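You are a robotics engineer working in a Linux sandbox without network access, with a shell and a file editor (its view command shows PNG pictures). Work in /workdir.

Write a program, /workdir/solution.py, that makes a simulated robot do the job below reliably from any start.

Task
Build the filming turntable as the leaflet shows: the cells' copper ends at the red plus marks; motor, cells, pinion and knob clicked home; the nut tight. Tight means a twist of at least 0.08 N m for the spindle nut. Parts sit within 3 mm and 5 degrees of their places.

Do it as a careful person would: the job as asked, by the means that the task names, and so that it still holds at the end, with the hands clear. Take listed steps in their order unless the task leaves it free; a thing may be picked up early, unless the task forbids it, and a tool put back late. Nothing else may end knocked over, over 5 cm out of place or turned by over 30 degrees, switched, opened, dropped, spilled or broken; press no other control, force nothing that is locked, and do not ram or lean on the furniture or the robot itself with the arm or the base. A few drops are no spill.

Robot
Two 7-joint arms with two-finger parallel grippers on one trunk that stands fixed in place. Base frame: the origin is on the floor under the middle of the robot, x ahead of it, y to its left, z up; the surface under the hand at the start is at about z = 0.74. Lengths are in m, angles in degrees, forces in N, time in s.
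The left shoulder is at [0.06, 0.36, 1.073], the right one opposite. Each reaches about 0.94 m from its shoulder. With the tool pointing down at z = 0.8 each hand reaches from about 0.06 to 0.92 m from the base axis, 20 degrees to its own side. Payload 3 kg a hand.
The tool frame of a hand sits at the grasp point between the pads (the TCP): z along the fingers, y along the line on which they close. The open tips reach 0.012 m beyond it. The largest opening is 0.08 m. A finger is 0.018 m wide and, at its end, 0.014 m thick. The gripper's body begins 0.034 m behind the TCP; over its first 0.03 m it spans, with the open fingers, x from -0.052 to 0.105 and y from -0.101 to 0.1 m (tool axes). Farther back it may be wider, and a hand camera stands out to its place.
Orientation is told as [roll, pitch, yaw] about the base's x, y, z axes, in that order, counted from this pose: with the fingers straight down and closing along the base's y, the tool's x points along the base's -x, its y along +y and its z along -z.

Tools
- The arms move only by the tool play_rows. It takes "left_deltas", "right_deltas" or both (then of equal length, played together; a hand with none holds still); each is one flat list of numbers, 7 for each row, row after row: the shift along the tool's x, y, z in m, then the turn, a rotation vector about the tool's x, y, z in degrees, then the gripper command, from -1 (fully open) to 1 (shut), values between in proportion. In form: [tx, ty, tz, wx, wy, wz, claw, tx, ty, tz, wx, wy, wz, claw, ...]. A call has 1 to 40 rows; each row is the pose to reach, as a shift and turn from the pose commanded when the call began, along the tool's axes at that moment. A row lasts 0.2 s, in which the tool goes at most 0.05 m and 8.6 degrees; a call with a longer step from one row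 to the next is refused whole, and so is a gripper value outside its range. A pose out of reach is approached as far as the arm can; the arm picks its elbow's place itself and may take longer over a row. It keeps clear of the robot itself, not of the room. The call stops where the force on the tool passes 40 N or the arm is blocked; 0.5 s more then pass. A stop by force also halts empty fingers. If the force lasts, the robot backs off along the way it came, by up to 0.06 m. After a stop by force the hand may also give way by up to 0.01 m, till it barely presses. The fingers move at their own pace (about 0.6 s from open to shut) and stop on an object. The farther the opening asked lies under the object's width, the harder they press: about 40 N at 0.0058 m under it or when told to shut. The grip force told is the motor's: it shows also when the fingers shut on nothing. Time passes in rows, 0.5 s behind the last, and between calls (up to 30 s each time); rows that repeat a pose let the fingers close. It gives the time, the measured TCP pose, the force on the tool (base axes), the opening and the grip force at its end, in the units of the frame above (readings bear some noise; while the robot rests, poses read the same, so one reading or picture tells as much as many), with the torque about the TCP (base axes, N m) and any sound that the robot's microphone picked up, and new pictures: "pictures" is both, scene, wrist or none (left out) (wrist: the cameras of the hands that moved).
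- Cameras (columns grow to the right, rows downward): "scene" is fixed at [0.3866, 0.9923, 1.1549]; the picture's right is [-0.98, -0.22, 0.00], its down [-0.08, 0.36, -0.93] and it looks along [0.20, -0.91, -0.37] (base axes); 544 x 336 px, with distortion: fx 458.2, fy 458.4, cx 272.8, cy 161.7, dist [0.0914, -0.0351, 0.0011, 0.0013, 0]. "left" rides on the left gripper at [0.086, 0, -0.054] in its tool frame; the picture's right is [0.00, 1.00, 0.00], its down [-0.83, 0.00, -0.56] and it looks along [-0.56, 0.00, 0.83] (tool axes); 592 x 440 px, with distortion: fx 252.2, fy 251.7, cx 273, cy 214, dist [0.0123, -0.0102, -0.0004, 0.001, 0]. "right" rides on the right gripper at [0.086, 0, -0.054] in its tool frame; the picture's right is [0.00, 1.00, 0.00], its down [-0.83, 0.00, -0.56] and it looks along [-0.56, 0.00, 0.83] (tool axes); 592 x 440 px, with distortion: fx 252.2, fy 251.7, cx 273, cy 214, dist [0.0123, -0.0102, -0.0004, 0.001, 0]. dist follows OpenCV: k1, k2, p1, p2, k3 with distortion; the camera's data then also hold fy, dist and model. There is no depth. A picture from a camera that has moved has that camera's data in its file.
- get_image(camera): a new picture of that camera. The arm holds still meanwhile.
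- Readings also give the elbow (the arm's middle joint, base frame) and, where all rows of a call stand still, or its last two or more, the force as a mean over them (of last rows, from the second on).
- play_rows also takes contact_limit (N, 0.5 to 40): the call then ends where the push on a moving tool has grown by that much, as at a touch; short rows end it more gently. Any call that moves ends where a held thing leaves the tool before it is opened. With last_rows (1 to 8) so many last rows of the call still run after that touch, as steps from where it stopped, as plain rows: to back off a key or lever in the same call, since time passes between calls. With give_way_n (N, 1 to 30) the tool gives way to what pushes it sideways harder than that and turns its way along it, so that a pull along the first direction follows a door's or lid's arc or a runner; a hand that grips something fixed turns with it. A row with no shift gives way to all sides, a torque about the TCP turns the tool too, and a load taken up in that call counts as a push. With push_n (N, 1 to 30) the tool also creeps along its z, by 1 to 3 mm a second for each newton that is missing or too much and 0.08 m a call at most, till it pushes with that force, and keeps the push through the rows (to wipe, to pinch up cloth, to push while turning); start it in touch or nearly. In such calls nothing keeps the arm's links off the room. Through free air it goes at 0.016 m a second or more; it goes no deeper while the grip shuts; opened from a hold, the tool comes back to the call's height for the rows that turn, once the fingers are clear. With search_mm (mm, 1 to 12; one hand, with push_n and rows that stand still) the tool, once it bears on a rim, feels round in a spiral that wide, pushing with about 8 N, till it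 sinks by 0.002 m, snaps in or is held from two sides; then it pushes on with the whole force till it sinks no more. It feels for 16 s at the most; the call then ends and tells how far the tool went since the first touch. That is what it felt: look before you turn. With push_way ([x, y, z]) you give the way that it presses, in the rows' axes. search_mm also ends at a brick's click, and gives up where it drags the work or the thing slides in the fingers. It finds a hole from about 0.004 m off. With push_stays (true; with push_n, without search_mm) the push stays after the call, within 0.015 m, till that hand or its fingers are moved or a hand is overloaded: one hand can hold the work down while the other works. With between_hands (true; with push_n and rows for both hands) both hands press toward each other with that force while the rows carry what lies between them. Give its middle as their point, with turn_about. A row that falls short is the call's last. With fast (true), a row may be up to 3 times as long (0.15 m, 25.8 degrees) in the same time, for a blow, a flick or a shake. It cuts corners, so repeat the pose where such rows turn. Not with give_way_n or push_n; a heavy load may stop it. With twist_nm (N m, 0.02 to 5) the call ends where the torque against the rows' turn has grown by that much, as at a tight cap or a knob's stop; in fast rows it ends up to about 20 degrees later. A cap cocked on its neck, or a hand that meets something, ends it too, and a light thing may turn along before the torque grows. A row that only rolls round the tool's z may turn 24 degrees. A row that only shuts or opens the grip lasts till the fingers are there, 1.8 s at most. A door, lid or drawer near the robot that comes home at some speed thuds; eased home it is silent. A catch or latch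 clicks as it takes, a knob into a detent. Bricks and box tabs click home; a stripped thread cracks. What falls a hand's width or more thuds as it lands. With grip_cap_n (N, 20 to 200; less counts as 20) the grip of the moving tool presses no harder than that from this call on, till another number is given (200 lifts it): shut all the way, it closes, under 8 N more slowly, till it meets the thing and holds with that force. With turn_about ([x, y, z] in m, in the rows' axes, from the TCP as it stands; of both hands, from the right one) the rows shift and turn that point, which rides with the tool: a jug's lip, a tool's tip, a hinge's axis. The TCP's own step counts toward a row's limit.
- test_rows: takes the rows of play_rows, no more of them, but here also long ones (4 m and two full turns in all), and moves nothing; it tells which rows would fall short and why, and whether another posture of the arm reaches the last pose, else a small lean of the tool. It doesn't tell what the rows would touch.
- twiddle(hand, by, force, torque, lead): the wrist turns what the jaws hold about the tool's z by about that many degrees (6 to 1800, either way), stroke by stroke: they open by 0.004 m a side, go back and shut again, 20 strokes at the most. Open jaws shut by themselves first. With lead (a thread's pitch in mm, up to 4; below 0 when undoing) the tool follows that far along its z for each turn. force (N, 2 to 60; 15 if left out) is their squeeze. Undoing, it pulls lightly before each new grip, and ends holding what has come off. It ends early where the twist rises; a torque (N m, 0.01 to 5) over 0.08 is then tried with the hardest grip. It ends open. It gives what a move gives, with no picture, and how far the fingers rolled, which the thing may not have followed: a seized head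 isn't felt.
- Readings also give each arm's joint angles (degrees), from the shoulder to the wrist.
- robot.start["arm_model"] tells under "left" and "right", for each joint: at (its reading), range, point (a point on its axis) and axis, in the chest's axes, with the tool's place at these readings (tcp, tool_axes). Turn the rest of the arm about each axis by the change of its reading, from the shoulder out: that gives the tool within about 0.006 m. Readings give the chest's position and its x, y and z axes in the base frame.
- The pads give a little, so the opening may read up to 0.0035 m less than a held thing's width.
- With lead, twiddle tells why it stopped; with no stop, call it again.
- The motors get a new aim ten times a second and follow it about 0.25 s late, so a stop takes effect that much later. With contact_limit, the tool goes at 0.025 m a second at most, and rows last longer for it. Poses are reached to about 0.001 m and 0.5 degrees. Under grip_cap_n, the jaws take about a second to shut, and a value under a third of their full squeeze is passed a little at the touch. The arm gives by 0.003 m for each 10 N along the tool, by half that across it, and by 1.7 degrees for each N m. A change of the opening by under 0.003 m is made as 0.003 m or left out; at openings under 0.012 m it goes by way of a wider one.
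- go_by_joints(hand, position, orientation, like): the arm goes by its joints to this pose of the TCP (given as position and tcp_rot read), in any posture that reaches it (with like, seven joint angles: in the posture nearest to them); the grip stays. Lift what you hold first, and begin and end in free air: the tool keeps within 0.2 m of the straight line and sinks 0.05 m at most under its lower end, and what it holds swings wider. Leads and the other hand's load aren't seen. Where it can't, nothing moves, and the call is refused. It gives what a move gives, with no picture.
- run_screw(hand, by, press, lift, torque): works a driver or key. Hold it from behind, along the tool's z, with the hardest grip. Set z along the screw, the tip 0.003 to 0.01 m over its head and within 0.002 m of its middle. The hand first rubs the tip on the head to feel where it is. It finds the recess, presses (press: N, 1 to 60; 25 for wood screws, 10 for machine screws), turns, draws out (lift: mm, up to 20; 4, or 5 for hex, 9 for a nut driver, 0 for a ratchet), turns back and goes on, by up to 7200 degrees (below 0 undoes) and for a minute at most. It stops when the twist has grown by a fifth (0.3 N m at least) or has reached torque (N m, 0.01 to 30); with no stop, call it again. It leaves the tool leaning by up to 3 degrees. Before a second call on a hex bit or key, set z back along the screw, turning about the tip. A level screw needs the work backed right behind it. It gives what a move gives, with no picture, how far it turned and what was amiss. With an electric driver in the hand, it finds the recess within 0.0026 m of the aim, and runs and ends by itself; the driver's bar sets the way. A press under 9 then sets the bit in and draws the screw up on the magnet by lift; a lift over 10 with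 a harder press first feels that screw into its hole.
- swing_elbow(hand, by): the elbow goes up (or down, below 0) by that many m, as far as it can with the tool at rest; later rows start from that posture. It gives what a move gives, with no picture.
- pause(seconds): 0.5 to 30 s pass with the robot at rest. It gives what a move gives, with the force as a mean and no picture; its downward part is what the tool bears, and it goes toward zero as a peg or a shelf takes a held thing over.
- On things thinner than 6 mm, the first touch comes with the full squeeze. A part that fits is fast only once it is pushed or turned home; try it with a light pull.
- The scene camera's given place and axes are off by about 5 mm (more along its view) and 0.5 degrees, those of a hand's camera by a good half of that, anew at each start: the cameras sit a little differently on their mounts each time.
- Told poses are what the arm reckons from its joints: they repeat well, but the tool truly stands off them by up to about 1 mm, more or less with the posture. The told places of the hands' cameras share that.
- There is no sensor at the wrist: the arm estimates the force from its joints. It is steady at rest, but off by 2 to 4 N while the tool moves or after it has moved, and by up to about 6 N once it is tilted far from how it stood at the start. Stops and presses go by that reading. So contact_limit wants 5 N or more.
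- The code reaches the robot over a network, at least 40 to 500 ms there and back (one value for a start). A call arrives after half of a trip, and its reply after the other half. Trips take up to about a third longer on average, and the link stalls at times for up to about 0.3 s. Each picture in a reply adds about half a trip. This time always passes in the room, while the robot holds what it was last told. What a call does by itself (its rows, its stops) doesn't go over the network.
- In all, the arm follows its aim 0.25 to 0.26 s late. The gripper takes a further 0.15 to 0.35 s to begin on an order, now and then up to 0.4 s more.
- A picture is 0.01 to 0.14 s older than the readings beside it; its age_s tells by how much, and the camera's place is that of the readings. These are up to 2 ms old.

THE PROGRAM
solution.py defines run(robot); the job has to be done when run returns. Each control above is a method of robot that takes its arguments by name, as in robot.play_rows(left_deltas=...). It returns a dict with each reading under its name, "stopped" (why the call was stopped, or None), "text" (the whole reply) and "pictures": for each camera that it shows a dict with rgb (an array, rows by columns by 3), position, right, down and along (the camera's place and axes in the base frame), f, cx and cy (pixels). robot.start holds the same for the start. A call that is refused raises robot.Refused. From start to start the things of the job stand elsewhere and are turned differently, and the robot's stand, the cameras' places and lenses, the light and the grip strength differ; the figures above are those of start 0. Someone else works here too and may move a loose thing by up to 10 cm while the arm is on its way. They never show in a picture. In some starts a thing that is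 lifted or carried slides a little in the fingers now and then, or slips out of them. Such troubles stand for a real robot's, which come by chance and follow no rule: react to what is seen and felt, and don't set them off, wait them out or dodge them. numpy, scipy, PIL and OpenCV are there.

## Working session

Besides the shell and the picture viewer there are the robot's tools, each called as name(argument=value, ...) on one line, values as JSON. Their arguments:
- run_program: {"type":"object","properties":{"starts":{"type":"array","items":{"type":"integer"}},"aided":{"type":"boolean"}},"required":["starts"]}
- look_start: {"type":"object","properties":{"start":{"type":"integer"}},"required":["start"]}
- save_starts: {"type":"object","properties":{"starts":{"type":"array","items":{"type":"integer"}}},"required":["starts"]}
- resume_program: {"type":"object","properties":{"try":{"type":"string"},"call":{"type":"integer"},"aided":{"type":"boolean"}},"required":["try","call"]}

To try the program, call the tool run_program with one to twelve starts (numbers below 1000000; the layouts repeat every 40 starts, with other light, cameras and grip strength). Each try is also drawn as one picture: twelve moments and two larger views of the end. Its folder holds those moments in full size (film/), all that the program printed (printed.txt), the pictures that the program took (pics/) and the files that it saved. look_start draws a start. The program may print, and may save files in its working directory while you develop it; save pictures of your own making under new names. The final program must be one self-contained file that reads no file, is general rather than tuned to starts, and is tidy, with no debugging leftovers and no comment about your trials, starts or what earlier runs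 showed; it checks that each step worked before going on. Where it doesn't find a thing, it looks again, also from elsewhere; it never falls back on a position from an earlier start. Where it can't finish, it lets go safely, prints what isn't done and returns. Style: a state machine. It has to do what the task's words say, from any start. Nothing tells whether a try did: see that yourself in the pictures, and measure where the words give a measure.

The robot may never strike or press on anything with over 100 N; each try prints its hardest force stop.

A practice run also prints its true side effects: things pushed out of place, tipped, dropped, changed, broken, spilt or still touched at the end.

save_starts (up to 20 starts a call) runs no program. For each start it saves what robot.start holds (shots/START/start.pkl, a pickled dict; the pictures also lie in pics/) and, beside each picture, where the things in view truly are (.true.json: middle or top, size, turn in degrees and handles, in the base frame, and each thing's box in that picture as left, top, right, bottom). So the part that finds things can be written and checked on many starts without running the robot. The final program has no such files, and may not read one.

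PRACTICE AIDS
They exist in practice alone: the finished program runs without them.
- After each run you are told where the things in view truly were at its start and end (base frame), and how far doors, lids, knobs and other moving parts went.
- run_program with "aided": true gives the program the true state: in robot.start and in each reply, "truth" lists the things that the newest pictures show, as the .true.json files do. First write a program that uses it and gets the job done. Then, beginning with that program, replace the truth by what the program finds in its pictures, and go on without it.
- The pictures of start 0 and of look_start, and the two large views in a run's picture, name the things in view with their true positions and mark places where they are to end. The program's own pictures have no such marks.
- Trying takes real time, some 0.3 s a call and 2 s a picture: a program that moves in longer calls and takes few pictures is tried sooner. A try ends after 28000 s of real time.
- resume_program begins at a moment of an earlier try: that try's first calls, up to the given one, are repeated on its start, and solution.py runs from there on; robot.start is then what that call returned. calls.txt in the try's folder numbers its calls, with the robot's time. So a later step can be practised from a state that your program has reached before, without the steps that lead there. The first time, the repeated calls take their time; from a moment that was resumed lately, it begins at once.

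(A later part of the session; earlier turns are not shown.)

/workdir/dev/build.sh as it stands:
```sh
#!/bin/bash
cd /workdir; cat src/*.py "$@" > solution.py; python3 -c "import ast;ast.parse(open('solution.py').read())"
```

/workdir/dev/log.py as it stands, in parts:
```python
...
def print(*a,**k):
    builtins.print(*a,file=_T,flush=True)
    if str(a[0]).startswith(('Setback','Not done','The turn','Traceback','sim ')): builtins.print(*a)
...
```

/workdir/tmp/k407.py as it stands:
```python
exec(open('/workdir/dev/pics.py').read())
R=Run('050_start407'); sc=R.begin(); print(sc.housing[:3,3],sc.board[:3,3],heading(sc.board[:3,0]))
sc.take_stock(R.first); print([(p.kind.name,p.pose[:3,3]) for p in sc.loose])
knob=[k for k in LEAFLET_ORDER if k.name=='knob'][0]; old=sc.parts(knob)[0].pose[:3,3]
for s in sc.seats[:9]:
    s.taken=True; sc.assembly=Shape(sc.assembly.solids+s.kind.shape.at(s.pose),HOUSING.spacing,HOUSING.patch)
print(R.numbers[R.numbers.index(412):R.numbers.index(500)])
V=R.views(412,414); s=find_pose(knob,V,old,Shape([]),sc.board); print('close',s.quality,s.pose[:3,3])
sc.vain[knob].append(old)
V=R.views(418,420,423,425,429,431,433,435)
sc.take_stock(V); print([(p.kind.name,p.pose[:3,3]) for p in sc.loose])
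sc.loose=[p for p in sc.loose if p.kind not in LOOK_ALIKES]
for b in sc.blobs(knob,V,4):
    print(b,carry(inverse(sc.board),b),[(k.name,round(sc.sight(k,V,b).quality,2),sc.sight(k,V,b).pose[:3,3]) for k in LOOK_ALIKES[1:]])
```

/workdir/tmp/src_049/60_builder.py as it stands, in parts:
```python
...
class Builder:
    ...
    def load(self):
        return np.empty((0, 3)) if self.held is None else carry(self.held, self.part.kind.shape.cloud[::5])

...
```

```bash
cd /workdir; tail -n 3 tmp/stock0.txt; tail -n 3 tmp/stock1.txt; cat > tmp/stockev.py <<'E'
import pickle,itertools,numpy as np
D=pickle.load(open('tmp/stock0.pkl','rb'))+pickle.load(open('tmp/stock1.pkl','rb'))
print(len(D))
def pick(wanted,rec,extra,pen):
    n=min(len(wanted),len(rec)); rec=rec[:len(wanted)+extra]; best=None
    for idx in itertools.combinations(range(len(rec)),n):
        for ks in itertools.permutations(wanted,n):
            s=sum(rec[i][k][0]-pen*(i>=len(wanted)) for i,k in zip(idx,ks))
            if best is None or s>best[0]: best=s,idx,ks
    return [(k,rec[i][k]) for i,k in zip(*best[1:])]
for extra,pen in((0,0),(1,0),(1,.05),(1,.1),(1,.15),(1,.2),(2,.05),(2,.1),(2,.15)):
    bad=[];nb=0
    for name,n,wanted,kind,rec in D:
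        got=pick(wanted,rec,extra,pen); b=sum(r[1]>20 for k,r in got)+len(wanted)-len(got); nb+=b
        if b: bad.append((name,n,kind))
    if extra==0: base=set(bad)
    print(extra,pen,nb,'better',len(base-set(bad)),'worse',set(bad)-base)
for name,n,wanted,kind,rec in D:
    if (name,n,kind) in base: print(name,n,kind,len(wanted),[{k[:3]:(round(v[0],2),int(v[1])) for k,v in r.items()} for r in rec])
E
python3 tmp/stockev.py | cut -c1-300
```

```text
049_start334 513
049_start350 525
049_start354 533
049_start343 566
049_start351 600
049_start359 617
1150
0 0 20 better 0 worse set()
1 0 21 better 0 worse {('042_start201', 1, 'roller')}
1 0.05 20 better 0 worse set()
1 0.1 20 better 0 worse set()
1 0.15 20 better 0 worse set()
1 0.2 20 better 0 worse set()
2 0.05 20 better 0 worse set()
2 0.1 20 better 0 worse set()
2 0.15 20 better 0 worse set()
033_start80 4 plinth 1 []
033_start86 1 pinion 1 [{'pin': (0.06, 20)}, {'pin': (0.02, 26)}, {'pin': (-0.1, 315)}]
034_start102 1 motor 3 [{'mot': (0.29, 237), 'kno': (0.03, 175), 'nut': (0.54, 1)}, {'mot': (0.17, 269), 'kno': (0.27, 1), 'nut': (0.26, 177)}]
034_start102 4 knob 2 [{'kno': (0.03, 306), 'nut': (0.53, 1)}, {'kno': (-0.07, 398), 'nut': (-0.19, 212)}, {'kno': (-0.08, 388), 'nut': (-0.19, 692)}, {'kno': (-0.19, 103), 'nut': (-0.3, 413)}]
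034_start104 1 motor 3 [{'mot': (0.32, 414), 'kno': (0.06, 146), 'nut': (0.6, 2)}, {'mot': (0.07, 372), 'kno': (0.26, 2), 'nut': (0.18, 147)}]
034_start76 3 knob 2 [{'kno': (0.07, 319), 'nut': (0.55, 1)}, {'kno': (-0.06, 435), 'nut': (-0.14, 696)}, {'kno': (0.04, 256), 'nut': (0.22, 91)}]
034_start76 4 knob 2 [{'kno': (0.08, 317), 'nut': (0.55, 1)}, {'kno': (0.03, 96), 'nut': (0.23, 364)}, {'kno': (-0.11, 389), 'nut': (-0.16, 683)}]
034_start86 4 knob 2 [{'kno': (0.04, 311), 'nut': (0.63, 1)}, {'kno': (-0.17, 445), 'nut': (-0.2, 183)}, {'kno': (-0.05, 65), 'nut': (0.15, 296)}, {'kno': (0.02, 400), 'nut': (-0.18, 171)}]
044_start311 1 roller 2 [{'rol': (0.28, 1)}]
033_start76 2 knob 2 [{'kno': (0.06, 330), 'nut': (0.54, 1)}, {'kno': (-0.09, 406), 'nut': (0.1, 693)}, {'kno': (0.03, 455), 'nut': (-0.15, 697)}, {'kno': (0.04, 275), 'nut': (0.23, 91)}]
033_start76 3 knob 2 [{'kno': (0.07, 331), 'nut': (0.55, 1)}, {'kno': (0.01, 282), 'nut': (0.24, 87)}]
033_start76 4 knob 2 [{'kno': (0.07, 330), 'nut': (0.54, 1)}]
033_start90 1 motor 3 [{'mot': (0.18, 252), 'kno': (0.07, 256), 'nut': (0.52, 1)}, {'mot': (0.08, 243), 'kno': (0.29, 0), 'nut': (0.18, 257)}]
033_start97 1 motor 3 [{'mot': (0.25, 57), 'kno': (0.07, 239), 'nut': (0.55, 0)}, {'mot': (0.13, 295), 'kno': (0.22, 1), 'nut': (0.18, 239)}]
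033_start97 2 motor 3 [{'mot': (0.24, 55), 'kno': (0.11, 240), 'nut': (0.54, 1)}, {'mot': (0.08, 295), 'kno': (0.23, 0), 'nut': (0.18, 239)}]
033_start97 3 motor 3 [{'mot': (0.22, 56), 'kno': (0.1, 238), 'nut': (0.53, 0)}, {'mot': (0.12, 295), 'kno': (0.22, 1), 'nut': (0.17, 241)}]
033_start97 4 motor 3 [{'mot': (0.21, 56), 'kno': (0.1, 241), 'nut': (0.55, 0)}, {'mot': (0.12, 292), 'kno': (0.24, 0), 'nut': (0.16, 239)}]
042_start213 1 roller 3 [{'rol': (0.18, 1)}, {'rol': (0.25, 1)}, {'rol': (0.15, 81)}, {'rol': (0.1, 0)}]
049_start359 0 motor 3 [{'mot': (0.35, 1), 'kno': (-0.01, 117), 'nut': (0.39, 121)}, {'mot': (0.16, 121), 'kno': (0.24, 1), 'nut': (0.23, 133)}, {'mot': (-0.03, 124), 'kno': (-0.04, 130), 'nut': (0.0, 8)}]
```

```bash
cd /workdir; python3 tmp/k407.py | tail -n 6 | cut -c1-250; awk 'length>120' src/*.py; dev/build.sh dev/log.py; rm -rf tmp/src_051; cp -r src tmp/src_051
```

```text
close 0.057173435182013906 [ 493.1 -371.6  737.5]
[('platter', array([665.3, 370. , 760.7])), ('plinth', array([ 721.3, -180.7,  764. ])), ('nut', array([ 692. , -276.7,  754. ])), ('knob', array([ 441.3, -304.7,  746.6]))]
[ 692. -276.  754.] [  37.1 -271.1    6. ] [('knob', np.float64(0.03), array([ 694., -276.,  756.])), ('nut', np.float64(0.51), array([ 692. , -276.7,  754. ]))]
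[ 444. -298.  754.] [-211.  -292.5    6. ] [('knob', np.float64(0.28), array([ 441.3, -304.7,  746.6])), ('nut', np.float64(0.19), array([ 438.6, -304.7,  741.9]))]
[ 804. -400.  754.] [ 148.8 -395.4    6. ] [('knob', np.float64(-0.19), array([ 799.9, -394. ,  757.4])), ('nut', np.float64(-0.2), array([ 813.4, -389.9,  743.9]))]
[562. 392. 754.] [-91.3 397.2   6. ] [('knob', np.float64(-0.03), array([578.1, 376.6, 766.1])), ('nut', np.float64(0.16), array([578.1, 375.9, 763.3]))]
```

run_program(starts=[412,413,414,415,416,417,418,419,420,421,422,423], aided=true)

```text
start 412: the program ran to its end; ended at 1055 s after 545 calls; force stops 0; side effects: none; picture: runs/051_start412/film.png
truly, at the start (base frame, m): small gear middle [0.456, -0.153, 0.746], turned 171.0 degrees; large gear middle [0.655, -0.345, 0.755], turned 66.0 degrees; orange roller middle [0.751, 0.081, 0.756], turned -110.0 degrees; orange roller middle [0.747, -0.036, 0.756], turned -62.0 degrees; orange roller middle [0.718, 0.197, 0.756], turned 25.0 degrees; black platter middle [0.712, 0.429, 0.759], turned -83.0 degrees; display plinth middle [0.709, -0.095, 0.764], turned 84.0 degrees; gear motor middle [0.511, -0.085, 0.761], turned 115.0 degrees; green cell middle [0.514, 0.224, 0.755], turned 103.0 degrees; green cell middle [0.595, 0.21, 0.759], turned -90.0 degrees; brass pinion middle [0.62, -0.105, 0.759], turned -90.0 degrees; speed knob middle [0.475, -0.236, 0.751], turned 96.0 degrees; spindle nut middle [0.704, -0.272, 0.754], turned 12.0 degrees; turntable housing middle [0.607, 0.045, 0.78], turned -90.0 degrees; blue kit board middle [0.655, 0.045, 0.753], turned -90.0 degrees
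truly, at the end (base frame, m): black platter middle [0.625, 0.044, 0.794], turned 6.0 degrees; display plinth middle [0.625, 0.043, 0.806], turned -150.0 degrees; speed knob middle [0.517, 0.046, 0.778], turned 49.0 degrees; spindle nut middle [0.625, 0.044, 0.809], turned 141.0 degrees
Setback: the plinth is not where it was
The turntable is built.
sim 1055 s, cpu 84 s, rss 361 MB, elbow out [196, 271]

start 413: the program ran to its end; ended at 1058 s after 499 calls; force stops 0; side effects: none; picture: runs/051_start413/film.png
truly, at the start (base frame, m): small gear middle [0.481, -0.113, 0.751], turned 173.0 degrees; large gear middle [0.633, -0.258, 0.755], turned 21.0 degrees; orange roller middle [0.65, 0.26, 0.762], turned -90.0 degrees; orange roller middle [0.743, 0.162, 0.756], turned -122.0 degrees; orange roller middle [0.75, 0.08, 0.756], turned -112.0 degrees; black platter middle [0.715, 0.457, 0.761], turned -12.0 degrees; display plinth middle [0.765, -0.091, 0.764], turned 153.0 degrees; gear motor middle [0.416, -0.178, 0.753], turned -93.0 degrees; green cell middle [0.496, 0.226, 0.755], turned 60.0 degrees; green cell middle [0.595, 0.26, 0.759], turned -90.0 degrees; brass pinion middle [0.62, -0.055, 0.759], turned -90.0 degrees; speed knob middle [0.56, -0.176, 0.756], turned 176.0 degrees; spindle nut middle [0.729, -0.215, 0.754], turned -158.0 degrees; turntable housing middle [0.607, 0.095, 0.78], turned -90.0 degrees; blue kit board middle [0.655, 0.095, 0.753], turned -90.0 degrees
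truly, at the end (base frame, m): black platter middle [0.609, 0.097, 0.794], turned 57.0 degrees; display plinth middle [0.61, 0.098, 0.806], turned 90.0 degrees; speed knob middle [0.501, 0.095, 0.778], turned 176.0 degrees
Setback: the cell does not sit right
Setback: the plinth is not where it was
The turntable is built.
sim 1058 s, cpu 81 s, rss 352 MB, elbow out [175, 297]

start 414: the program ran to its end; ended at 1111 s after 520 calls; force stops 0; side effects: none; picture: runs/051_start414/film.png
truly, at the start (base frame, m): small gear middle [0.481, -0.186, 0.751], turned -5.0 degrees; large gear middle [0.619, -0.33, 0.755], turned 81.0 degrees; orange roller middle [0.793, -0.11, 0.756], turned 74.0 degrees; orange roller middle [0.752, 0.116, 0.756], turned 25.0 degrees; orange roller middle [0.794, -0.003, 0.756], turned -98.0 degrees; black platter middle [0.739, 0.36, 0.761], turned 37.0 degrees; display plinth middle [0.779, -0.196, 0.764], turned -86.0 degrees; gear motor middle [0.476, -0.266, 0.757], turned 79.0 degrees; green cell middle [0.534, 0.228, 0.755], turned -141.0 degrees; green cell middle [0.595, 0.16, 0.759], turned -90.0 degrees; brass pinion middle [0.62, -0.155, 0.759], turned -90.0 degrees; speed knob middle [0.522, -0.351, 0.756], turned -111.0 degrees; spindle nut middle [0.712, -0.292, 0.754], turned 11.0 degrees; turntable housing middle [0.607, -0.005, 0.78], turned -90.0 degrees; blue kit board middle [0.655, -0.005, 0.753], turned -90.0 degrees
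truly, at the end (base frame, m): black platter middle [0.624, -0.006, 0.794], turned -1.0 degrees; display plinth middle [0.624, -0.005, 0.806], turned -77.0 degrees; speed knob middle [0.516, -0.005, 0.778], turned 118.0 degrees; spindle nut middle [0.624, -0.006, 0.809], turned 137.0 degrees
Setback: the roller is not where it was
The turntable is built.
sim 1111 s, cpu 84 s, rss 347 MB, elbow out [234, 233]

start 415: the program ran to its end; ended at 961 s after 473 calls; force stops 0; side effects: none; picture: runs/051_start415/film.png
truly, at the start (base frame, m): small gear middle [0.451, -0.102, 0.746], turned 122.0 degrees; large gear middle [0.773, -0.281, 0.755], turned -154.0 degrees; orange roller middle [0.734, 0.12, 0.756], turned -119.0 degrees; orange roller middle [0.658, 0.142, 0.756], turned 74.0 degrees; orange roller middle [0.744, 0.076, 0.756], turned -67.0 degrees; black platter middle [0.701, 0.293, 0.763], turned -1.0 degrees; display plinth middle [0.778, -0.184, 0.764], turned 106.0 degrees; gear motor middle [0.508, -0.255, 0.761], turned -34.0 degrees; green cell middle [0.533, 0.206, 0.755], turned 88.0 degrees; green cell middle [0.595, 0.16, 0.759], turned -90.0 degrees; brass pinion middle [0.62, -0.155, 0.759], turned -90.0 degrees; speed knob middle [0.595, -0.381, 0.756], turned -94.0 degrees; spindle nut middle [0.672, -0.343, 0.754], turned -9.0 degrees; turntable housing middle [0.607, -0.005, 0.78], turned -90.0 degrees; blue kit board middle [0.655, -0.005, 0.753], turned -90.0 degrees
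truly, at the end (base frame, m): black platter middle [0.624, -0.006, 0.794], turned -123.0 degrees; display plinth middle [0.624, -0.005, 0.806], turned 145.0 degrees; speed knob middle [0.516, -0.006, 0.778], turned -94.0 degrees; spindle nut middle [0.624, -0.006, 0.809], turned 50.0 degrees
Setback: the nut is not where it was
The turntable is built.
sim 961 s, cpu 79 s, rss 350 MB, elbow out [249, 251]

start 416: the program ran to its end; ended at 1087 s after 455 calls; force stops 0; side effects: none; picture: runs/051_start416/film.png
truly, at the start (base frame, m): small gear middle [0.542, -0.079, 0.754], turned 8.0 degrees; large gear middle [0.649, -0.254, 0.755], turned 93.0 degrees; orange roller middle [0.758, 0.231, 0.756], turned 65.0 degrees; orange roller middle [0.747, -0.097, 0.756], turned -50.0 degrees; orange roller middle [0.765, 0.178, 0.756], turned -91.0 degrees; black platter middle [0.639, 0.402, 0.762], turned 90.0 degrees; display plinth middle [0.776, -0.014, 0.764], turned 148.0 degrees; gear motor middle [0.428, -0.112, 0.753], turned 130.0 degrees; green cell middle [0.497, 0.201, 0.755], turned 10.0 degrees; green cell middle [0.595, 0.21, 0.759], turned -90.0 degrees; brass pinion middle [0.62, -0.105, 0.759], turned -90.0 degrees; speed knob middle [0.525, -0.321, 0.756], turned 29.0 degrees; spindle nut middle [0.71, -0.178, 0.754], turned 34.0 degrees; turntable housing middle [0.607, 0.045, 0.78], turned -90.0 degrees; blue kit board middle [0.655, 0.045, 0.753], turned -90.0 degrees; turntable leaflet middle [0.925, 0.045, 0.873], turned -90.0 degrees
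truly, at the end (base frame, m): black platter middle [0.623, 0.044, 0.794], turned 151.0 degrees; display plinth middle [0.623, 0.045, 0.806], turned 128.0 degrees; speed knob middle [0.515, 0.046, 0.778], turned 27.0 degrees; spindle nut middle [0.623, 0.043, 0.809], turned 63.0 degrees
The turntable is built.
sim 1087 s, cpu 71 s, rss 363 MB, elbow out [232, 270]

start 417: the program ran to its end; ended at 1045 s after 502 calls; force stops 0; side effects: none; picture: runs/051_start417/film.png
truly, at the start (base frame, m): small gear middle [0.633, -0.127, 0.754], turned -91.0 degrees; large gear middle [0.794, -0.329, 0.755], turned 132.0 degrees; orange roller middle [0.77, 0.148, 0.756], turned 133.0 degrees; orange roller middle [0.807, 0.069, 0.756], turned -129.0 degrees; orange roller middle [0.731, 0.112, 0.756], turned 70.0 degrees; black platter middle [0.767, 0.349, 0.762], turned 152.0 degrees; display plinth middle [0.748, -0.214, 0.764], turned -145.0 degrees; gear motor middle [0.582, -0.148, 0.761], turned 24.0 degrees; green cell middle [0.549, 0.218, 0.755], turned -90.0 degrees; green cell middle [0.595, 0.208, 0.755], turned 43.0 degrees; brass pinion middle [0.67, -0.155, 0.759], turned -90.0 degrees; speed knob middle [0.624, -0.366, 0.756], turned -69.0 degrees; spindle nut middle [0.829, -0.24, 0.754], turned 166.0 degrees; turntable housing middle [0.657, -0.005, 0.78], turned -90.0 degrees; blue kit board middle [0.705, -0.005, 0.753], turned -90.0 degrees
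truly, at the end (base frame, m): black platter middle [0.674, -0.006, 0.794], turned -178.0 degrees; display plinth middle [0.674, -0.007, 0.806], turned -95.0 degrees; speed knob middle [0.566, -0.006, 0.778], turned -69.0 degrees; spindle nut middle [0.674, -0.006, 0.809], turned -135.0 degrees
Setback: the cell has moved
Setback: the cell is not where it was
The turntable is built.
sim 1045 s, cpu 89 s, rss 357 MB, elbow out [265, 217]

start 418: the program ran to its end; ended at 1100 s after 462 calls; force stops 0; side effects: none; picture: runs/051_start418/film.png
truly, at the start (base frame, m): small gear middle [0.509, -0.036, 0.754], turned 8.0 degrees; large gear middle [0.63, -0.13, 0.762], turned -90.0 degrees; orange roller middle [0.749, 0.133, 0.756], turned -77.0 degrees; orange roller middle [0.77, 0.21, 0.756], turned 175.0 degrees; orange roller middle [0.758, 0.299, 0.756], turned 8.0 degrees; black platter middle [0.683, 0.469, 0.76], turned 77.0 degrees; display plinth middle [0.748, -0.083, 0.764], turned 58.0 degrees; gear motor middle [0.403, 0.005, 0.753], turned -103.0 degrees; green cell middle [0.532, 0.3, 0.755], turned 48.0 degrees; green cell middle [0.595, 0.26, 0.759], turned -90.0 degrees; brass pinion middle [0.62, -0.055, 0.759], turned -90.0 degrees; speed knob middle [0.492, -0.211, 0.756], turned 19.0 degrees; spindle nut middle [0.673, -0.286, 0.754], turned -92.0 degrees; turntable housing middle [0.607, 0.095, 0.78], turned -90.0 degrees; blue kit board middle [0.655, 0.095, 0.753], turned -90.0 degrees; turntable leaflet middle [0.934, 0.076, 0.873], turned -90.0 degrees
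truly, at the end (base frame, m): black platter middle [0.622, 0.094, 0.794], turned 164.0 degrees; display plinth middle [0.623, 0.094, 0.806], turned 66.0 degrees; speed knob middle [0.515, 0.096, 0.778], turned 18.0 degrees
The turntable is built.
sim 1099 s, cpu 74 s, rss 355 MB, elbow out [168, 320]

start 419: the program ran to its end; ended at 1054 s after 518 calls; force stops 0; side effects: none; picture: runs/051_start419/film.png
truly, at the start (base frame, m): small gear middle [0.457, -0.204, 0.746], turned -134.0 degrees; large gear middle [0.741, -0.29, 0.755], turned 115.0 degrees; orange roller middle [0.775, -0.048, 0.756], turned 28.0 degrees; orange roller middle [0.739, 0.0, 0.756], turned 5.0 degrees; orange roller middle [0.751, 0.082, 0.756], turned 102.0 degrees; black platter middle [0.677, 0.413, 0.76], turned -27.0 degrees; display plinth middle [0.743, -0.145, 0.764], turned -157.0 degrees; gear motor middle [0.445, -0.107, 0.753], turned 61.0 degrees; green cell middle [0.457, 0.246, 0.747], turned 8.0 degrees; green cell middle [0.595, 0.21, 0.759], turned -90.0 degrees; brass pinion middle [0.62, -0.105, 0.759], turned -90.0 degrees; speed knob middle [0.459, -0.281, 0.748], turned -151.0 degrees; spindle nut middle [0.643, -0.296, 0.754], turned -145.0 degrees; turntable housing middle [0.607, 0.045, 0.78], turned -90.0 degrees; blue kit board middle [0.655, 0.045, 0.753], turned -90.0 degrees
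truly, at the end (base frame, m): black platter middle [0.624, 0.045, 0.794], turned 10.0 degrees; display plinth middle [0.624, 0.045, 0.806], turned -107.0 degrees; speed knob middle [0.516, 0.045, 0.778], turned -151.0 degrees
Setback: the roller is not where it was
The turntable is built.
sim 1054 s, cpu 81 s, rss 351 MB, elbow out [216, 265]

start 420: the program ran to its end; ended at 1090 s after 509 calls; force stops 0; side effects: none; picture: runs/051_start420/film.png
truly, at the start (base frame, m): small gear middle [0.549, -0.203, 0.754], turned 1.0 degrees; large gear middle [0.786, -0.259, 0.755], turned 25.0 degrees; orange roller middle [0.686, 0.209, 0.756], turned -113.0 degrees; orange roller middle [0.811, 0.013, 0.756], turned -179.0 degrees; orange roller middle [0.796, -0.179, 0.756], turned 75.0 degrees; black platter middle [0.702, 0.374, 0.759], turned -54.0 degrees; display plinth middle [0.824, -0.051, 0.764], turned 153.0 degrees; gear motor middle [0.544, -0.25, 0.761], turned -90.0 degrees; green cell middle [0.549, 0.191, 0.755], turned 135.0 degrees; green cell middle [0.645, 0.16, 0.759], turned -90.0 degrees; brass pinion middle [0.67, -0.155, 0.759], turned -90.0 degrees; speed knob middle [0.599, -0.388, 0.756], turned -103.0 degrees; spindle nut middle [0.71, -0.342, 0.754], turned 26.0 degrees; turntable housing middle [0.657, -0.005, 0.78], turned -90.0 degrees; blue kit board middle [0.705, -0.005, 0.753], turned -90.0 degrees; turntable leaflet middle [0.975, -0.005, 0.873], turned -90.0 degrees
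truly, at the end (base frame, m): black platter middle [0.674, -0.005, 0.794], turned -35.0 degrees; display plinth middle [0.675, -0.005, 0.806], turned 114.0 degrees; speed knob middle [0.566, -0.005, 0.778], turned -103.0 degrees; spindle nut middle [0.674, -0.005, 0.809], turned 120.0 degrees
Setback: the small gear is not where it was
The turntable is built.
sim 1090 s, cpu 84 s, rss 350 MB, elbow out [250, 232]

start 421: the program ran to its end; ended at 1012 s after 476 calls; force stops 0; side effects: none; picture: runs/051_start421/film.png
truly, at the start (base frame, m): small gear middle [0.582, -0.157, 0.754], turned -153.0 degrees; large gear middle [0.638, -0.285, 0.755], turned 71.0 degrees; orange roller middle [0.736, -0.024, 0.756], turned -87.0 degrees; orange roller middle [0.769, -0.028, 0.756], turned -6.0 degrees; orange roller middle [0.765, 0.032, 0.756], turned -173.0 degrees; black platter middle [0.656, 0.344, 0.763], turned 49.0 degrees; display plinth middle [0.768, -0.09, 0.764], turned 17.0 degrees; gear motor middle [0.459, 0.174, 0.753], turned 114.0 degrees; green cell middle [0.52, 0.122, 0.755], turned -64.0 degrees; green cell middle [0.595, 0.16, 0.759], turned -90.0 degrees; brass pinion middle [0.62, -0.155, 0.759], turned -90.0 degrees; speed knob middle [0.531, -0.313, 0.756], turned 175.0 degrees; spindle nut middle [0.693, -0.372, 0.754], turned -160.0 degrees; turntable housing middle [0.607, -0.005, 0.78], turned -90.0 degrees; blue kit board middle [0.655, -0.005, 0.753], turned -90.0 degrees
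truly, at the end (base frame, m): black platter middle [0.624, -0.006, 0.794], turned 40.0 degrees; display plinth middle [0.624, -0.005, 0.806], turned 47.0 degrees; speed knob middle [0.516, -0.005, 0.778], turned 45.0 degrees; spindle nut middle [0.624, -0.006, 0.809], turned -78.0 degrees
The turntable is built.
sim 1012 s, cpu 80 s, rss 350 MB, elbow out [243, 245]

start 422: the program ran to its end; ended at 1202 s after 544 calls; force stops 0; side effects: none; picture: runs/051_start422/film.png
truly, at the start (base frame, m): small gear middle [0.504, -0.152, 0.746], turned 89.0 degrees; large gear middle [0.804, -0.319, 0.755], turned -137.0 degrees; orange roller middle [0.817, 0.005, 0.756], turned -65.0 degrees; orange roller middle [0.842, 0.198, 0.756], turned 156.0 degrees; orange roller middle [0.704, 0.137, 0.756], turned -24.0 degrees; black platter middle [0.72, 0.385, 0.758], turned -94.0 degrees; display plinth middle [0.83, -0.196, 0.764], turned -5.0 degrees; gear motor middle [0.58, -0.17, 0.761], turned 126.0 degrees; green cell middle [0.561, 0.247, 0.755], turned 72.0 degrees; green cell middle [0.606, 0.122, 0.755], turned -134.0 degrees; brass pinion middle [0.67, -0.155, 0.759], turned -90.0 degrees; speed knob middle [0.553, -0.289, 0.756], turned 180.0 degrees; spindle nut middle [0.729, -0.285, 0.754], turned -170.0 degrees; turntable housing middle [0.657, -0.005, 0.78], turned -90.0 degrees; blue kit board middle [0.705, -0.005, 0.753], turned -90.0 degrees; turntable leaflet middle [0.975, -0.005, 0.873], turned -90.0 degrees
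truly, at the end (base frame, m): black platter middle [0.675, -0.005, 0.794], turned -104.0 degrees; display plinth middle [0.675, -0.005, 0.806], turned 25.0 degrees; speed knob middle [0.566, -0.005, 0.778], turned -179.0 degrees; spindle nut middle [0.674, -0.005, 0.809], turned -127.0 degrees
Setback: the nut has slipped
Setback: the nut is not where it was
The turntable is built.
sim 1202 s, cpu 93 s, rss 348 MB, elbow out [241, 228]

start 423: the program ran to its end; ended at 1122 s after 528 calls; force stops 0; side effects: none; picture: runs/051_start423/film.png
truly, at the start (base frame, m): small gear middle [0.506, -0.215, 0.746], turned 163.0 degrees; large gear middle [0.776, -0.301, 0.755], turned -132.0 degrees; orange roller middle [0.681, 0.12, 0.756], turned -173.0 degrees; orange roller middle [0.804, -0.037, 0.756], turned 94.0 degrees; orange roller middle [0.825, 0.073, 0.756], turned 38.0 degrees; black platter middle [0.719, 0.372, 0.759], turned 41.0 degrees; display plinth middle [0.737, -0.149, 0.764], turned -12.0 degrees; gear motor middle [0.521, 0.055, 0.753], turned -3.0 degrees; green cell middle [0.503, 0.136, 0.747], turned -88.0 degrees; green cell middle [0.645, 0.16, 0.759], turned -90.0 degrees; brass pinion middle [0.67, -0.155, 0.759], turned -90.0 degrees; speed knob middle [0.641, -0.331, 0.756], turned 5.0 degrees; spindle nut middle [0.848, -0.261, 0.754], turned 133.0 degrees; turntable housing middle [0.657, -0.005, 0.78], turned -90.0 degrees; blue kit board middle [0.705, -0.005, 0.753], turned -90.0 degrees
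truly, at the end (base frame, m): black platter middle [0.673, -0.007, 0.794], turned -74.0 degrees; display plinth middle [0.672, -0.007, 0.806], turned -52.0 degrees; speed knob middle [0.565, -0.005, 0.778], turned 4.0 degrees
Setback: the left hand did not get there: stopped in row 7 (left hand): the held thing left the tool; the commanded pose is now the measured one
The turntable is built.
sim 1122 s, cpu 83 s, rss 357 MB, elbow out [262, 222]
```

```bash
cd /workdir; sed -n 1,75p runs/051_start413/trace.txt | cut -c1-250
```

```text
  67 c42 SURVEY  H [626.   95.7 748.1] yaw -0.2 board [656.1  94.7] pla[716 456] pli[767 -93] lar[ 633 -260] cel[497 225] cel[599 263] sma[ 483 -116] rol[744 162] rol[753  80] rol[651 261] pin[620 -56] nut[ 729 -217] mot[ 416 -180] kno[ 561 -178]
        errors pla 1 pli 3 lar 2 cel 2 cel 7 sma 5 rol 1 rol 4 rol 1 pin 3 nut 2 mot 2 kno 2
  78 c46 LOCATE motor [ 416.5 -177.1  752.7] tilt 0 yaw 0  err [ 0.5  0.9 -0.3] true tilt 0 yaw -93.0
  78 c46 PLAN motor left cost 2.9 lean 0/0 seat w 27 in hand [0.  0.  7.5]
       {'contact_limit': 6}  F [-0.5  0.3  1.2] w 35.8 
  91 c52 PICK motor held [-0.4  0.   7.2] pitch -0.1 w 26.8 true [-1.  -0.3  6.6]
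 101 c58 ALIGN motor held [-0.4  0.   7.2] pitch -0.1 w 26.8 true [-0.5 -0.5  6.6] H [626.4  95.6 748. ] yaw -0.3 q 0.31 true [625.  95.] 0.0 REL [-0.9 -0.4  0.6] tilt 1
       {'contact_limit': 6}  rise 4.6 F [-0.5 -0.3  0.5] w 26.8 touch
 104 c59 INSERT motor 
       {'push_n': 8}  rise 0.7 F [-1.8  0.6  5.6] w 26.8 
       {'push_n': 24}  rise -1.8 F [-3.5  2.3 20.1] w 26.8  heard: snap
       {'push_n': 4}  rise -2.0 F [ 0.8 -0.7  5.9] w 26.8 
 114 c64 PRESS motor 
 118 c68 CHECK motor  H [625.4  96.3 748. ] yaw -0.5 q 0.35 true [624.  96.] 0.0 | off [0.2 0.4 0.3] ang 1.7 q 0.47 true off [-0.9 -0.4 -0.1] tilt 0
 126 c72 LOCATE cell [596.4 260.9 759.4] tilt 90 yaw -90  err [1.4 0.9 0.4] true tilt 5 yaw -90.0
 126 c72 PLAN cell left cost 4.8 lean 15/15 seat w 14 in hand [0.  0.  6.5]
       {'contact_limit': 6}  F [-1.  -2.   0.9] w 22.4 
 141 c78 PICK cell held [-0.  0.  6.] pitch 0.1 w 13.2 true [-0.7 -2.1  6.8]
 151 c84 ALIGN cell held [-0.  0.  6.] pitch 0.1 w 13.2 true [-0.7 -0.3  7. ] H [625.8  96.4 748.4] yaw -0.4 q 0.31 true [625.  96.] 0.0 REL [ 0.1 -0.5 -0.6] tilt 4
       {'contact_limit': 6}  rise 2.7 F [-3.   1.5 -0.4] w 13.2 touch
 154 c85 INSERT cell 
       {'push_n': 8}  rise -0.1 F [-2.8  0.   6.3] w 13.2  heard: snap
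       {'push_n': 4}  rise -0.0 F [-0.7 -1.   4.1] w 13.2 
 162 c89 PRESS cell 
 167 c93 CHECK cell  H [626.6  96.2 748.4] yaw -0.7 q 0.35 true [625.   95.7] -1.0 | off [ 0.1 -0.7 -0.6] ang 0.1 q 0.46 true off [-0.8 -0.8 -0.2] tilt 3
 174 c97 LOCATE cell [497.3 226.3 755.3] tilt 90 yaw 59  err [1.3 0.3 0.3] true tilt 9 yaw 60.0
 174 c97 PLAN cell left cost 5.3 lean 0/0 STAGE w 14 in hand [0.  0.  6.5]
       {'contact_limit': 6}  F [-0.9  0.7  1.4] w 22.4 
 190 c103 PICK cell held [-0.5  0.   7.3] pitch 0.4 w 13.2 true [-1.3 -1.   7.3]
       {'contact_limit': 6}  rise -0.1 F [ 0.2  0.3 -0.1] w 13.2 touch
 200 c108 SET_DOWN cell 
 206 c112 LOCATE cell [540.2 -59.  755.1] tilt 90 yaw -0  err [ 1.2 -0.   0.1] true tilt 9 yaw 0.0
 206 c112 PLAN cell left cost 4.3 lean 15/15 seat w 14 in hand [0. 0. 8.]
       {'contact_limit': 6}  F [-1.  -2.2  1.8] w 22.0 
 221 c119 PICK cell held [-0.2  0.   8. ] pitch -0.0 w 13.2 true [ 1.2 -1.   7.8]
 233 c126 ALIGN cell held [-0.2  0.   8. ] pitch -0.0 w 13.2 true [1.7 0.6 8. ] H [626.7  96.4 748.4] yaw -0.7 q 0.31 true [625.   95.7] -1.0 REL [-2.8 -2.1  0.6] tilt 5
       {'contact_limit': 6}  rise 12.7 F [-1.2  0.7  1.7] w 13.2 touch
       {'push_n': 8}  rise 12.0 F [-3.1  0.8  7.1] w 13.2 
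       {'push_n': 8, 'search_mm': 3}  rise 4.4 F [-1.1  0.1  7.1] w 13.2 it sank and bears again, or is held from two sides the left tool went since the first touch: [-0.0003, -0.0012, -0.0076]
 242 c129 INSERT cell 
       {'push_n': 8}  rise 4.3 F [-2.8  0.5  7. ] w 13.2 
       {'push_n': 24}  rise 3.5 F [-4.9  0.2 21.8] w 13.2 
       {'push_n': 4}  rise 3.5 F [ 1.2 -0.3  6. ] w 13.2 
 252 c134 PRESS cell 
       {'contact_limit': 6}  F [-2.5 -1.8  4.6] w 4.0 touch
       {'push_n': 24}  F [-1.4 -0.9 16.2] w 13.6 
       {'push_n': 30}  F [-2.5  1.2 27.1] w 13.6 
       {'push_n': 4}  F [ 1.1 -0.7  6.6] w 13.6 
 266 c140 THUMB cell 
Setback: the cell does not sit right
 271 c144 CHECK cell  H [613.5  98.3 748. ] yaw 0.3 q 0.25 true [610.   98.3] 1.0 | off [-3.1 -2.9 -0.7] ang 1.7 q 0.26 true off [-3.4  0.4  6. ] tilt 13
 279 c148 LOCATE cell [655.8 116.6 769.7] tilt 100 yaw -91  err [ 0.8 -0.4 -1.3] true tilt 13 yaw -90.0
 279 c148 PLAN cell left cost 6.5 lean 10/20 seat w 14 in hand [-2.8  0.   9. ]
       {'contact_limit': 6}  F [-0.6 -0.4  0. ] w 22.4 
       {'contact_limit': 6}  F [0.  0.4 0.9] w 22.4 
 295 c155 PICK cell held [-3.   0.   8.7] pitch 0.0 w 13.2 true [-2.3 -1.1  7.8]
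       {'push_n': 8}  rise 5.7 F [-2.   0.4  6.7] w 13.2 
       {'push_n': 24}  rise -1.9 F [-3.7  1.  18.9] w 13.2  heard: snap
       {'push_n': 4}  rise -1.8 F [ 1.9 -0.3  6.1] w 13.2 
 305 c160 PRESS cell 
 310 c164 CHECK cell  H [611.3  98.9 748.3] yaw 0.7 q 0.36 true [610.   98.3] 1.0 | off [-0.1 -0.2 -0.1] ang 0.8 q 0.44 true off [-1.1 -0.5 -0.4] tilt 8
 318 c169 LOCATE pinion [621.4 -54.2 760.3] tilt 0 yaw 0  err [1.4 0.8 1.3] true tilt 0 yaw -90.0
 326 c172 PLAN pinion right cost 2.7 lean 0/0 seat w 17 in hand [0.  0.  7.5]
       {'contact_limit': 6}  F [ 0.6 -1.7  1.9] w 25.8 
 336 c178 PICK pinion held [0.6 0.  8. ] pitch 0.2 w 16.0 true [1.1 1.9 8.8]
 348 c185 ALIGN pinion held [0.6 0.  8. ] pitch 0.2 w 16.0 true [0.3 0.5 8. ] H [611.1  96.3 748. ] yaw 0.8 q 0.38 true [610.   98.3] 1.0 REL [-1.3  1.1  0. ] tilt 0
       {'contact_limit': 6}  rise 7.3 F [-1.9  0.5  1.7] w 16.0 touch
       {'push_n': 8}  rise 1.5 F [-1.6 -0.6  5.3] w 16.0 
 352 c187 INSERT pinion 
       {'push_n': 8}  rise 1.5 F [-1.9 -1.3  8.2] w 16.0 
       {'push_n': 24}  rise -1.8 F [-3.1 -0.9 20.2] w 16.0 
       {'push_n': 4}  rise -1.8 F [2.  2.4 6. ] w 16.0 
 362 c192 PRESS pinion 
       {'contact_limit': 6}  F [ 0.6 -2.   1.7] w 9.8 touch
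       {'push_n': 24}  F [-1.8 -2.8 19.8] w 9.8  heard: snap
```

```bash
cd /workdir; grep -n -B10 -A28 "nut has slipped" runs/051_start422/trace.txt | cut -c1-230; echo ======; grep -n -B6 -A16 "held thing left the tool; the" runs/051_start423/trace.txt | cut -c1-230
```

```text
144-       {'push_n': 8}  rise 4.8 F [-0.5 -0.3 -0.1] w 33.5 
145-       {'push_n': 8}  rise -0.0 F [-1.7 -0.2  7. ] w 33.5 
146- 832 c428 PRESS platter 
147- 840 c434 CHECK platter  H [674.3  -5.4 748. ] yaw 0.2 q 0.04 true [674.  -5.] 0.0 | off [0.6 0.4 0.3] ang 0.0 q 0.58 true off [-0.2  0.5 -0.7] tilt 0
148- 856 c442 LOCATE nut [ 729.  -284.6  754.9] tilt 0 yaw 0  err [-0.   0.4  0.9] true tilt 0 yaw -170.0
149- 856 c442 PLAN nut right cost 1.7 lean 0/0 seat w 26 in hand [0.  0.  7.5]
150-       {'contact_limit': 6}  F [1.1 0.4 0.1] w 34.1 
151-       {'contact_limit': 6}  F [ 0.7  0.2 -0.9] w 34.1 
152- 870 c449 PICK nut held [0.1 0.  7.8] pitch 0.2 w 24.8 true [-0.1  1.4  8.1]
153-       {}  rise -41.8 F [1.2 0.2 0.4] w 0.0 the held thing left the tool
154:Setback: the nut has slipped
155- 876 c453 ALIGN nut held [0.1 0.  7.8] pitch 0.2 w 0.0 true [ 190.1 -248.5  103.3] H [674.3  -5.4 748. ] yaw 0.2 q 0.04 true [674.  -5.] 0.0 REL [-189.   249.6  -96.1] tilt 0
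156- 878 c454 RECOVER nut 
157- 883 c458 SCOUR nut nut[ 558.3 -108.6  761.4] true [ 729. -285.  754.] tilt 0
158-Setback: the nut is not where it was
159- 894 c462 LOCATE nut [ 558.3 -108.6  761.4] tilt 134 yaw -0  err [-170.7  176.4    7.4] true tilt 0 yaw -176.0
160- 925 c482 SURVEY nut H [673.8  -4.4 747.9] yaw -0.2 board [704.7  -4.7] pli[ 829 -194] nut[ 729 -283]
161-        errors pli 3 nut 2
162- 939 c489 LOCATE nut [ 728.6 -284.4  754.8] tilt 0 yaw 0  err [-0.4  0.6  0.8] true tilt 0 yaw -176.0
163- 939 c489 PLAN nut right cost 1.7 lean 0/0 seat w 26 in hand [0.  0.  7.5]
164-       {'contact_limit': 6}  F [0.9 0.3 1.1] w 33.7 
165- 952 c495 PICK nut held [0.3 0.  7.9] pitch 0.1 w 24.2 true [0.4 0.3 8.5]
166- 963 c501 ALIGN nut held [0.3 0.  7.9] pitch 0.1 w 24.2 true [0.6 0.8 8.1] H [674.   -5.  748.3] yaw 1.2 q 0.50 true [674.  -5.] 0.0 REL [-0.5 -0.8  0.1] tilt 0
167-       {'contact_limit': 6}  rise 7.5 F [ 0.  -0.3  0.4] w 24.2 touch
168- 965 c502 INSERT nut 
169-       {'by': 900.0}  rise 5.0 F [1.9 1.6 1.1] w 38.4  fingers rolled: 900.0
170-       {'contact_limit': 6}  rise 4.0 F [1.  1.7 0.6] w 38.4 
171-       {'by': 900.0}  rise 0.9 F [1.1 2.1 0.2] w 38.3  fingers rolled: 900.0
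172-       {'contact_limit': 6}  rise 0.9 F [1.2 2.1 0.2] w 38.3 
173-       {'by': 900.0}  rise -0.1 F [0.8 0.7 0.1] w 38.0 the twist at the wrist rose to the torque asked for fingers rolled: 349.0
174-       {'contact_limit': 6}  rise -0.2 F [0.7 0.7 0.2] w 38.0 
175-1135 c508 SCREW nut 
176-       {'push_n': 8}  rise -0.2 F [ 0.4 -0.2  7.4] w 24.7 
177-       {'push_n': 8, 'twist_nm': 0.16}  rise -0.2 F [1.7 0.  1.3] w 24.7 the torque grew by the amount asked
178-1142 c511 TIGHTEN nut 
179-1151 c518 CHECK nut  H [675.   -5.1 748.6] yaw 0.2 q 0.51 true [674.  -5.] 0.0 | off [-0.4  0.9 -0.8] ang 0.4 q 0.62 true off [-0.8  0.3 -0.4] tilt 0
180-1159 c523 LOCATE plinth [ 830.2 -195.6  764.3] tilt 0 yaw 0  err [0.2 0.4 0.3] true tilt 0 yaw -5.0
181-1159 c523 PLAN plinth right cost 3.7 lean 10/10 seat w 56 in hand [ 1.6  0.  13.9]
182-       {'contact_limit': 6}  F [ 1.  -0.3  0.8] w 63.6 
======
128- 714 c382 LOCATE platter [718.  371.  759.9] tilt 7 yaw 88  err [-1.  -1.   0.9] true tilt 7 yaw 41.0
129- 720 c384 PLAN platter left cost 2.0 lean 7/0 seat w 34 in hand [0.  0.  9.5]
130-       {'contact_limit': 6}  F [1.1 0.1 1.8] w 42.0 
131- 733 c391 PICK platter held [-0.4  0.   9.5] pitch -0.1 w 32.8 true [ 0.3 -0.4 10.6]
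132-       {}  rise 17.3 F [-0.8  2.  -0.6] w 0.0 the held thing left the tool
133- 737 c393 ALIGN platter MISHAP at [718.3 212.7 821.6] elbow [ 326.   324.1 1260.1]
134:Setback: the left hand did not get there: stopped in row 7 (left hand): the held thing left the tool; the commanded pose is now the measured one
135- 738 c394 RECOVER platter 
136- 766 c414 SURVEY platter H [671.8  -5.7 748.6] yaw -0.3 board [703.3  -6.2] pla[717 275] pli[ 736 -149] nut[ 847 -261]
137-        errors pla 2 pli 1 nut 1
138- 779 c420 LOCATE platter [717.2 274.9 763.2] tilt 0 yaw 0  err [-0.8 -1.1  0.2] true tilt 0 yaw 57.0
139- 785 c423 PLAN platter left cost 1.5 lean 0/0 seat w 34 in hand [0.  0.  9.5]
140-       {'contact_limit': 6}  F [1.4 0.5 0.9] w 42.0 
141- 798 c430 PICK platter held [-0.3  0.  10.3] pitch -0.2 w 33.7 true [-0.7  0.7 10.9]
142- 812 c438 ALIGN platter held [-0.3  0.  10.3] pitch -0.2 w 33.7 true [-0.8 -0.5 11.3] H [673.3  -6.3 747.9] yaw -0.3 q 0.37 true [673.  -5.] 0.0 REL [ 1.1 -0.6 -1.1] tilt 0
143-       {'contact_limit': 6}  rise 16.0 F [ 1.2  2.6 -2.9] w 33.7 touch
144- 815 c439 INSERT platter 
145-       {'push_n': 8}  rise 0.5 F [1.4 3.5 0.1] w 33.7 
146- 817 c440 PRESS platter 
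147- 826 c447 CHECK platter  H [673.3  -6.3 747.9] yaw -0.3 q 0.02 true [673.  -6.] 0.0 | off [-0.2 -0.1  0.5] ang 0.2 q 0.55 true off [-0.4  0.2 -0.6] tilt 0
148- 842 c455 LOCATE nut [ 847.4 -260.3  754.8] tilt 0 yaw 0  err [-0.6  0.7  0.8] true tilt 0 yaw 133.0
149- 842 c455 PLAN nut right cost 6.5 lean 10/10 STAGE w 26 in hand [0.2 0.  9. ]
150-       {'contact_limit': 6}  F [1.4 0.3 1. ] w 34.5 
```

```bash
cd /workdir; dev/build.sh; cp solution.py tmp/solution_052.py; grep -c "pickle\|truth" solution.py; wc -l solution.py
```

```text
0
2170 solution.py
```

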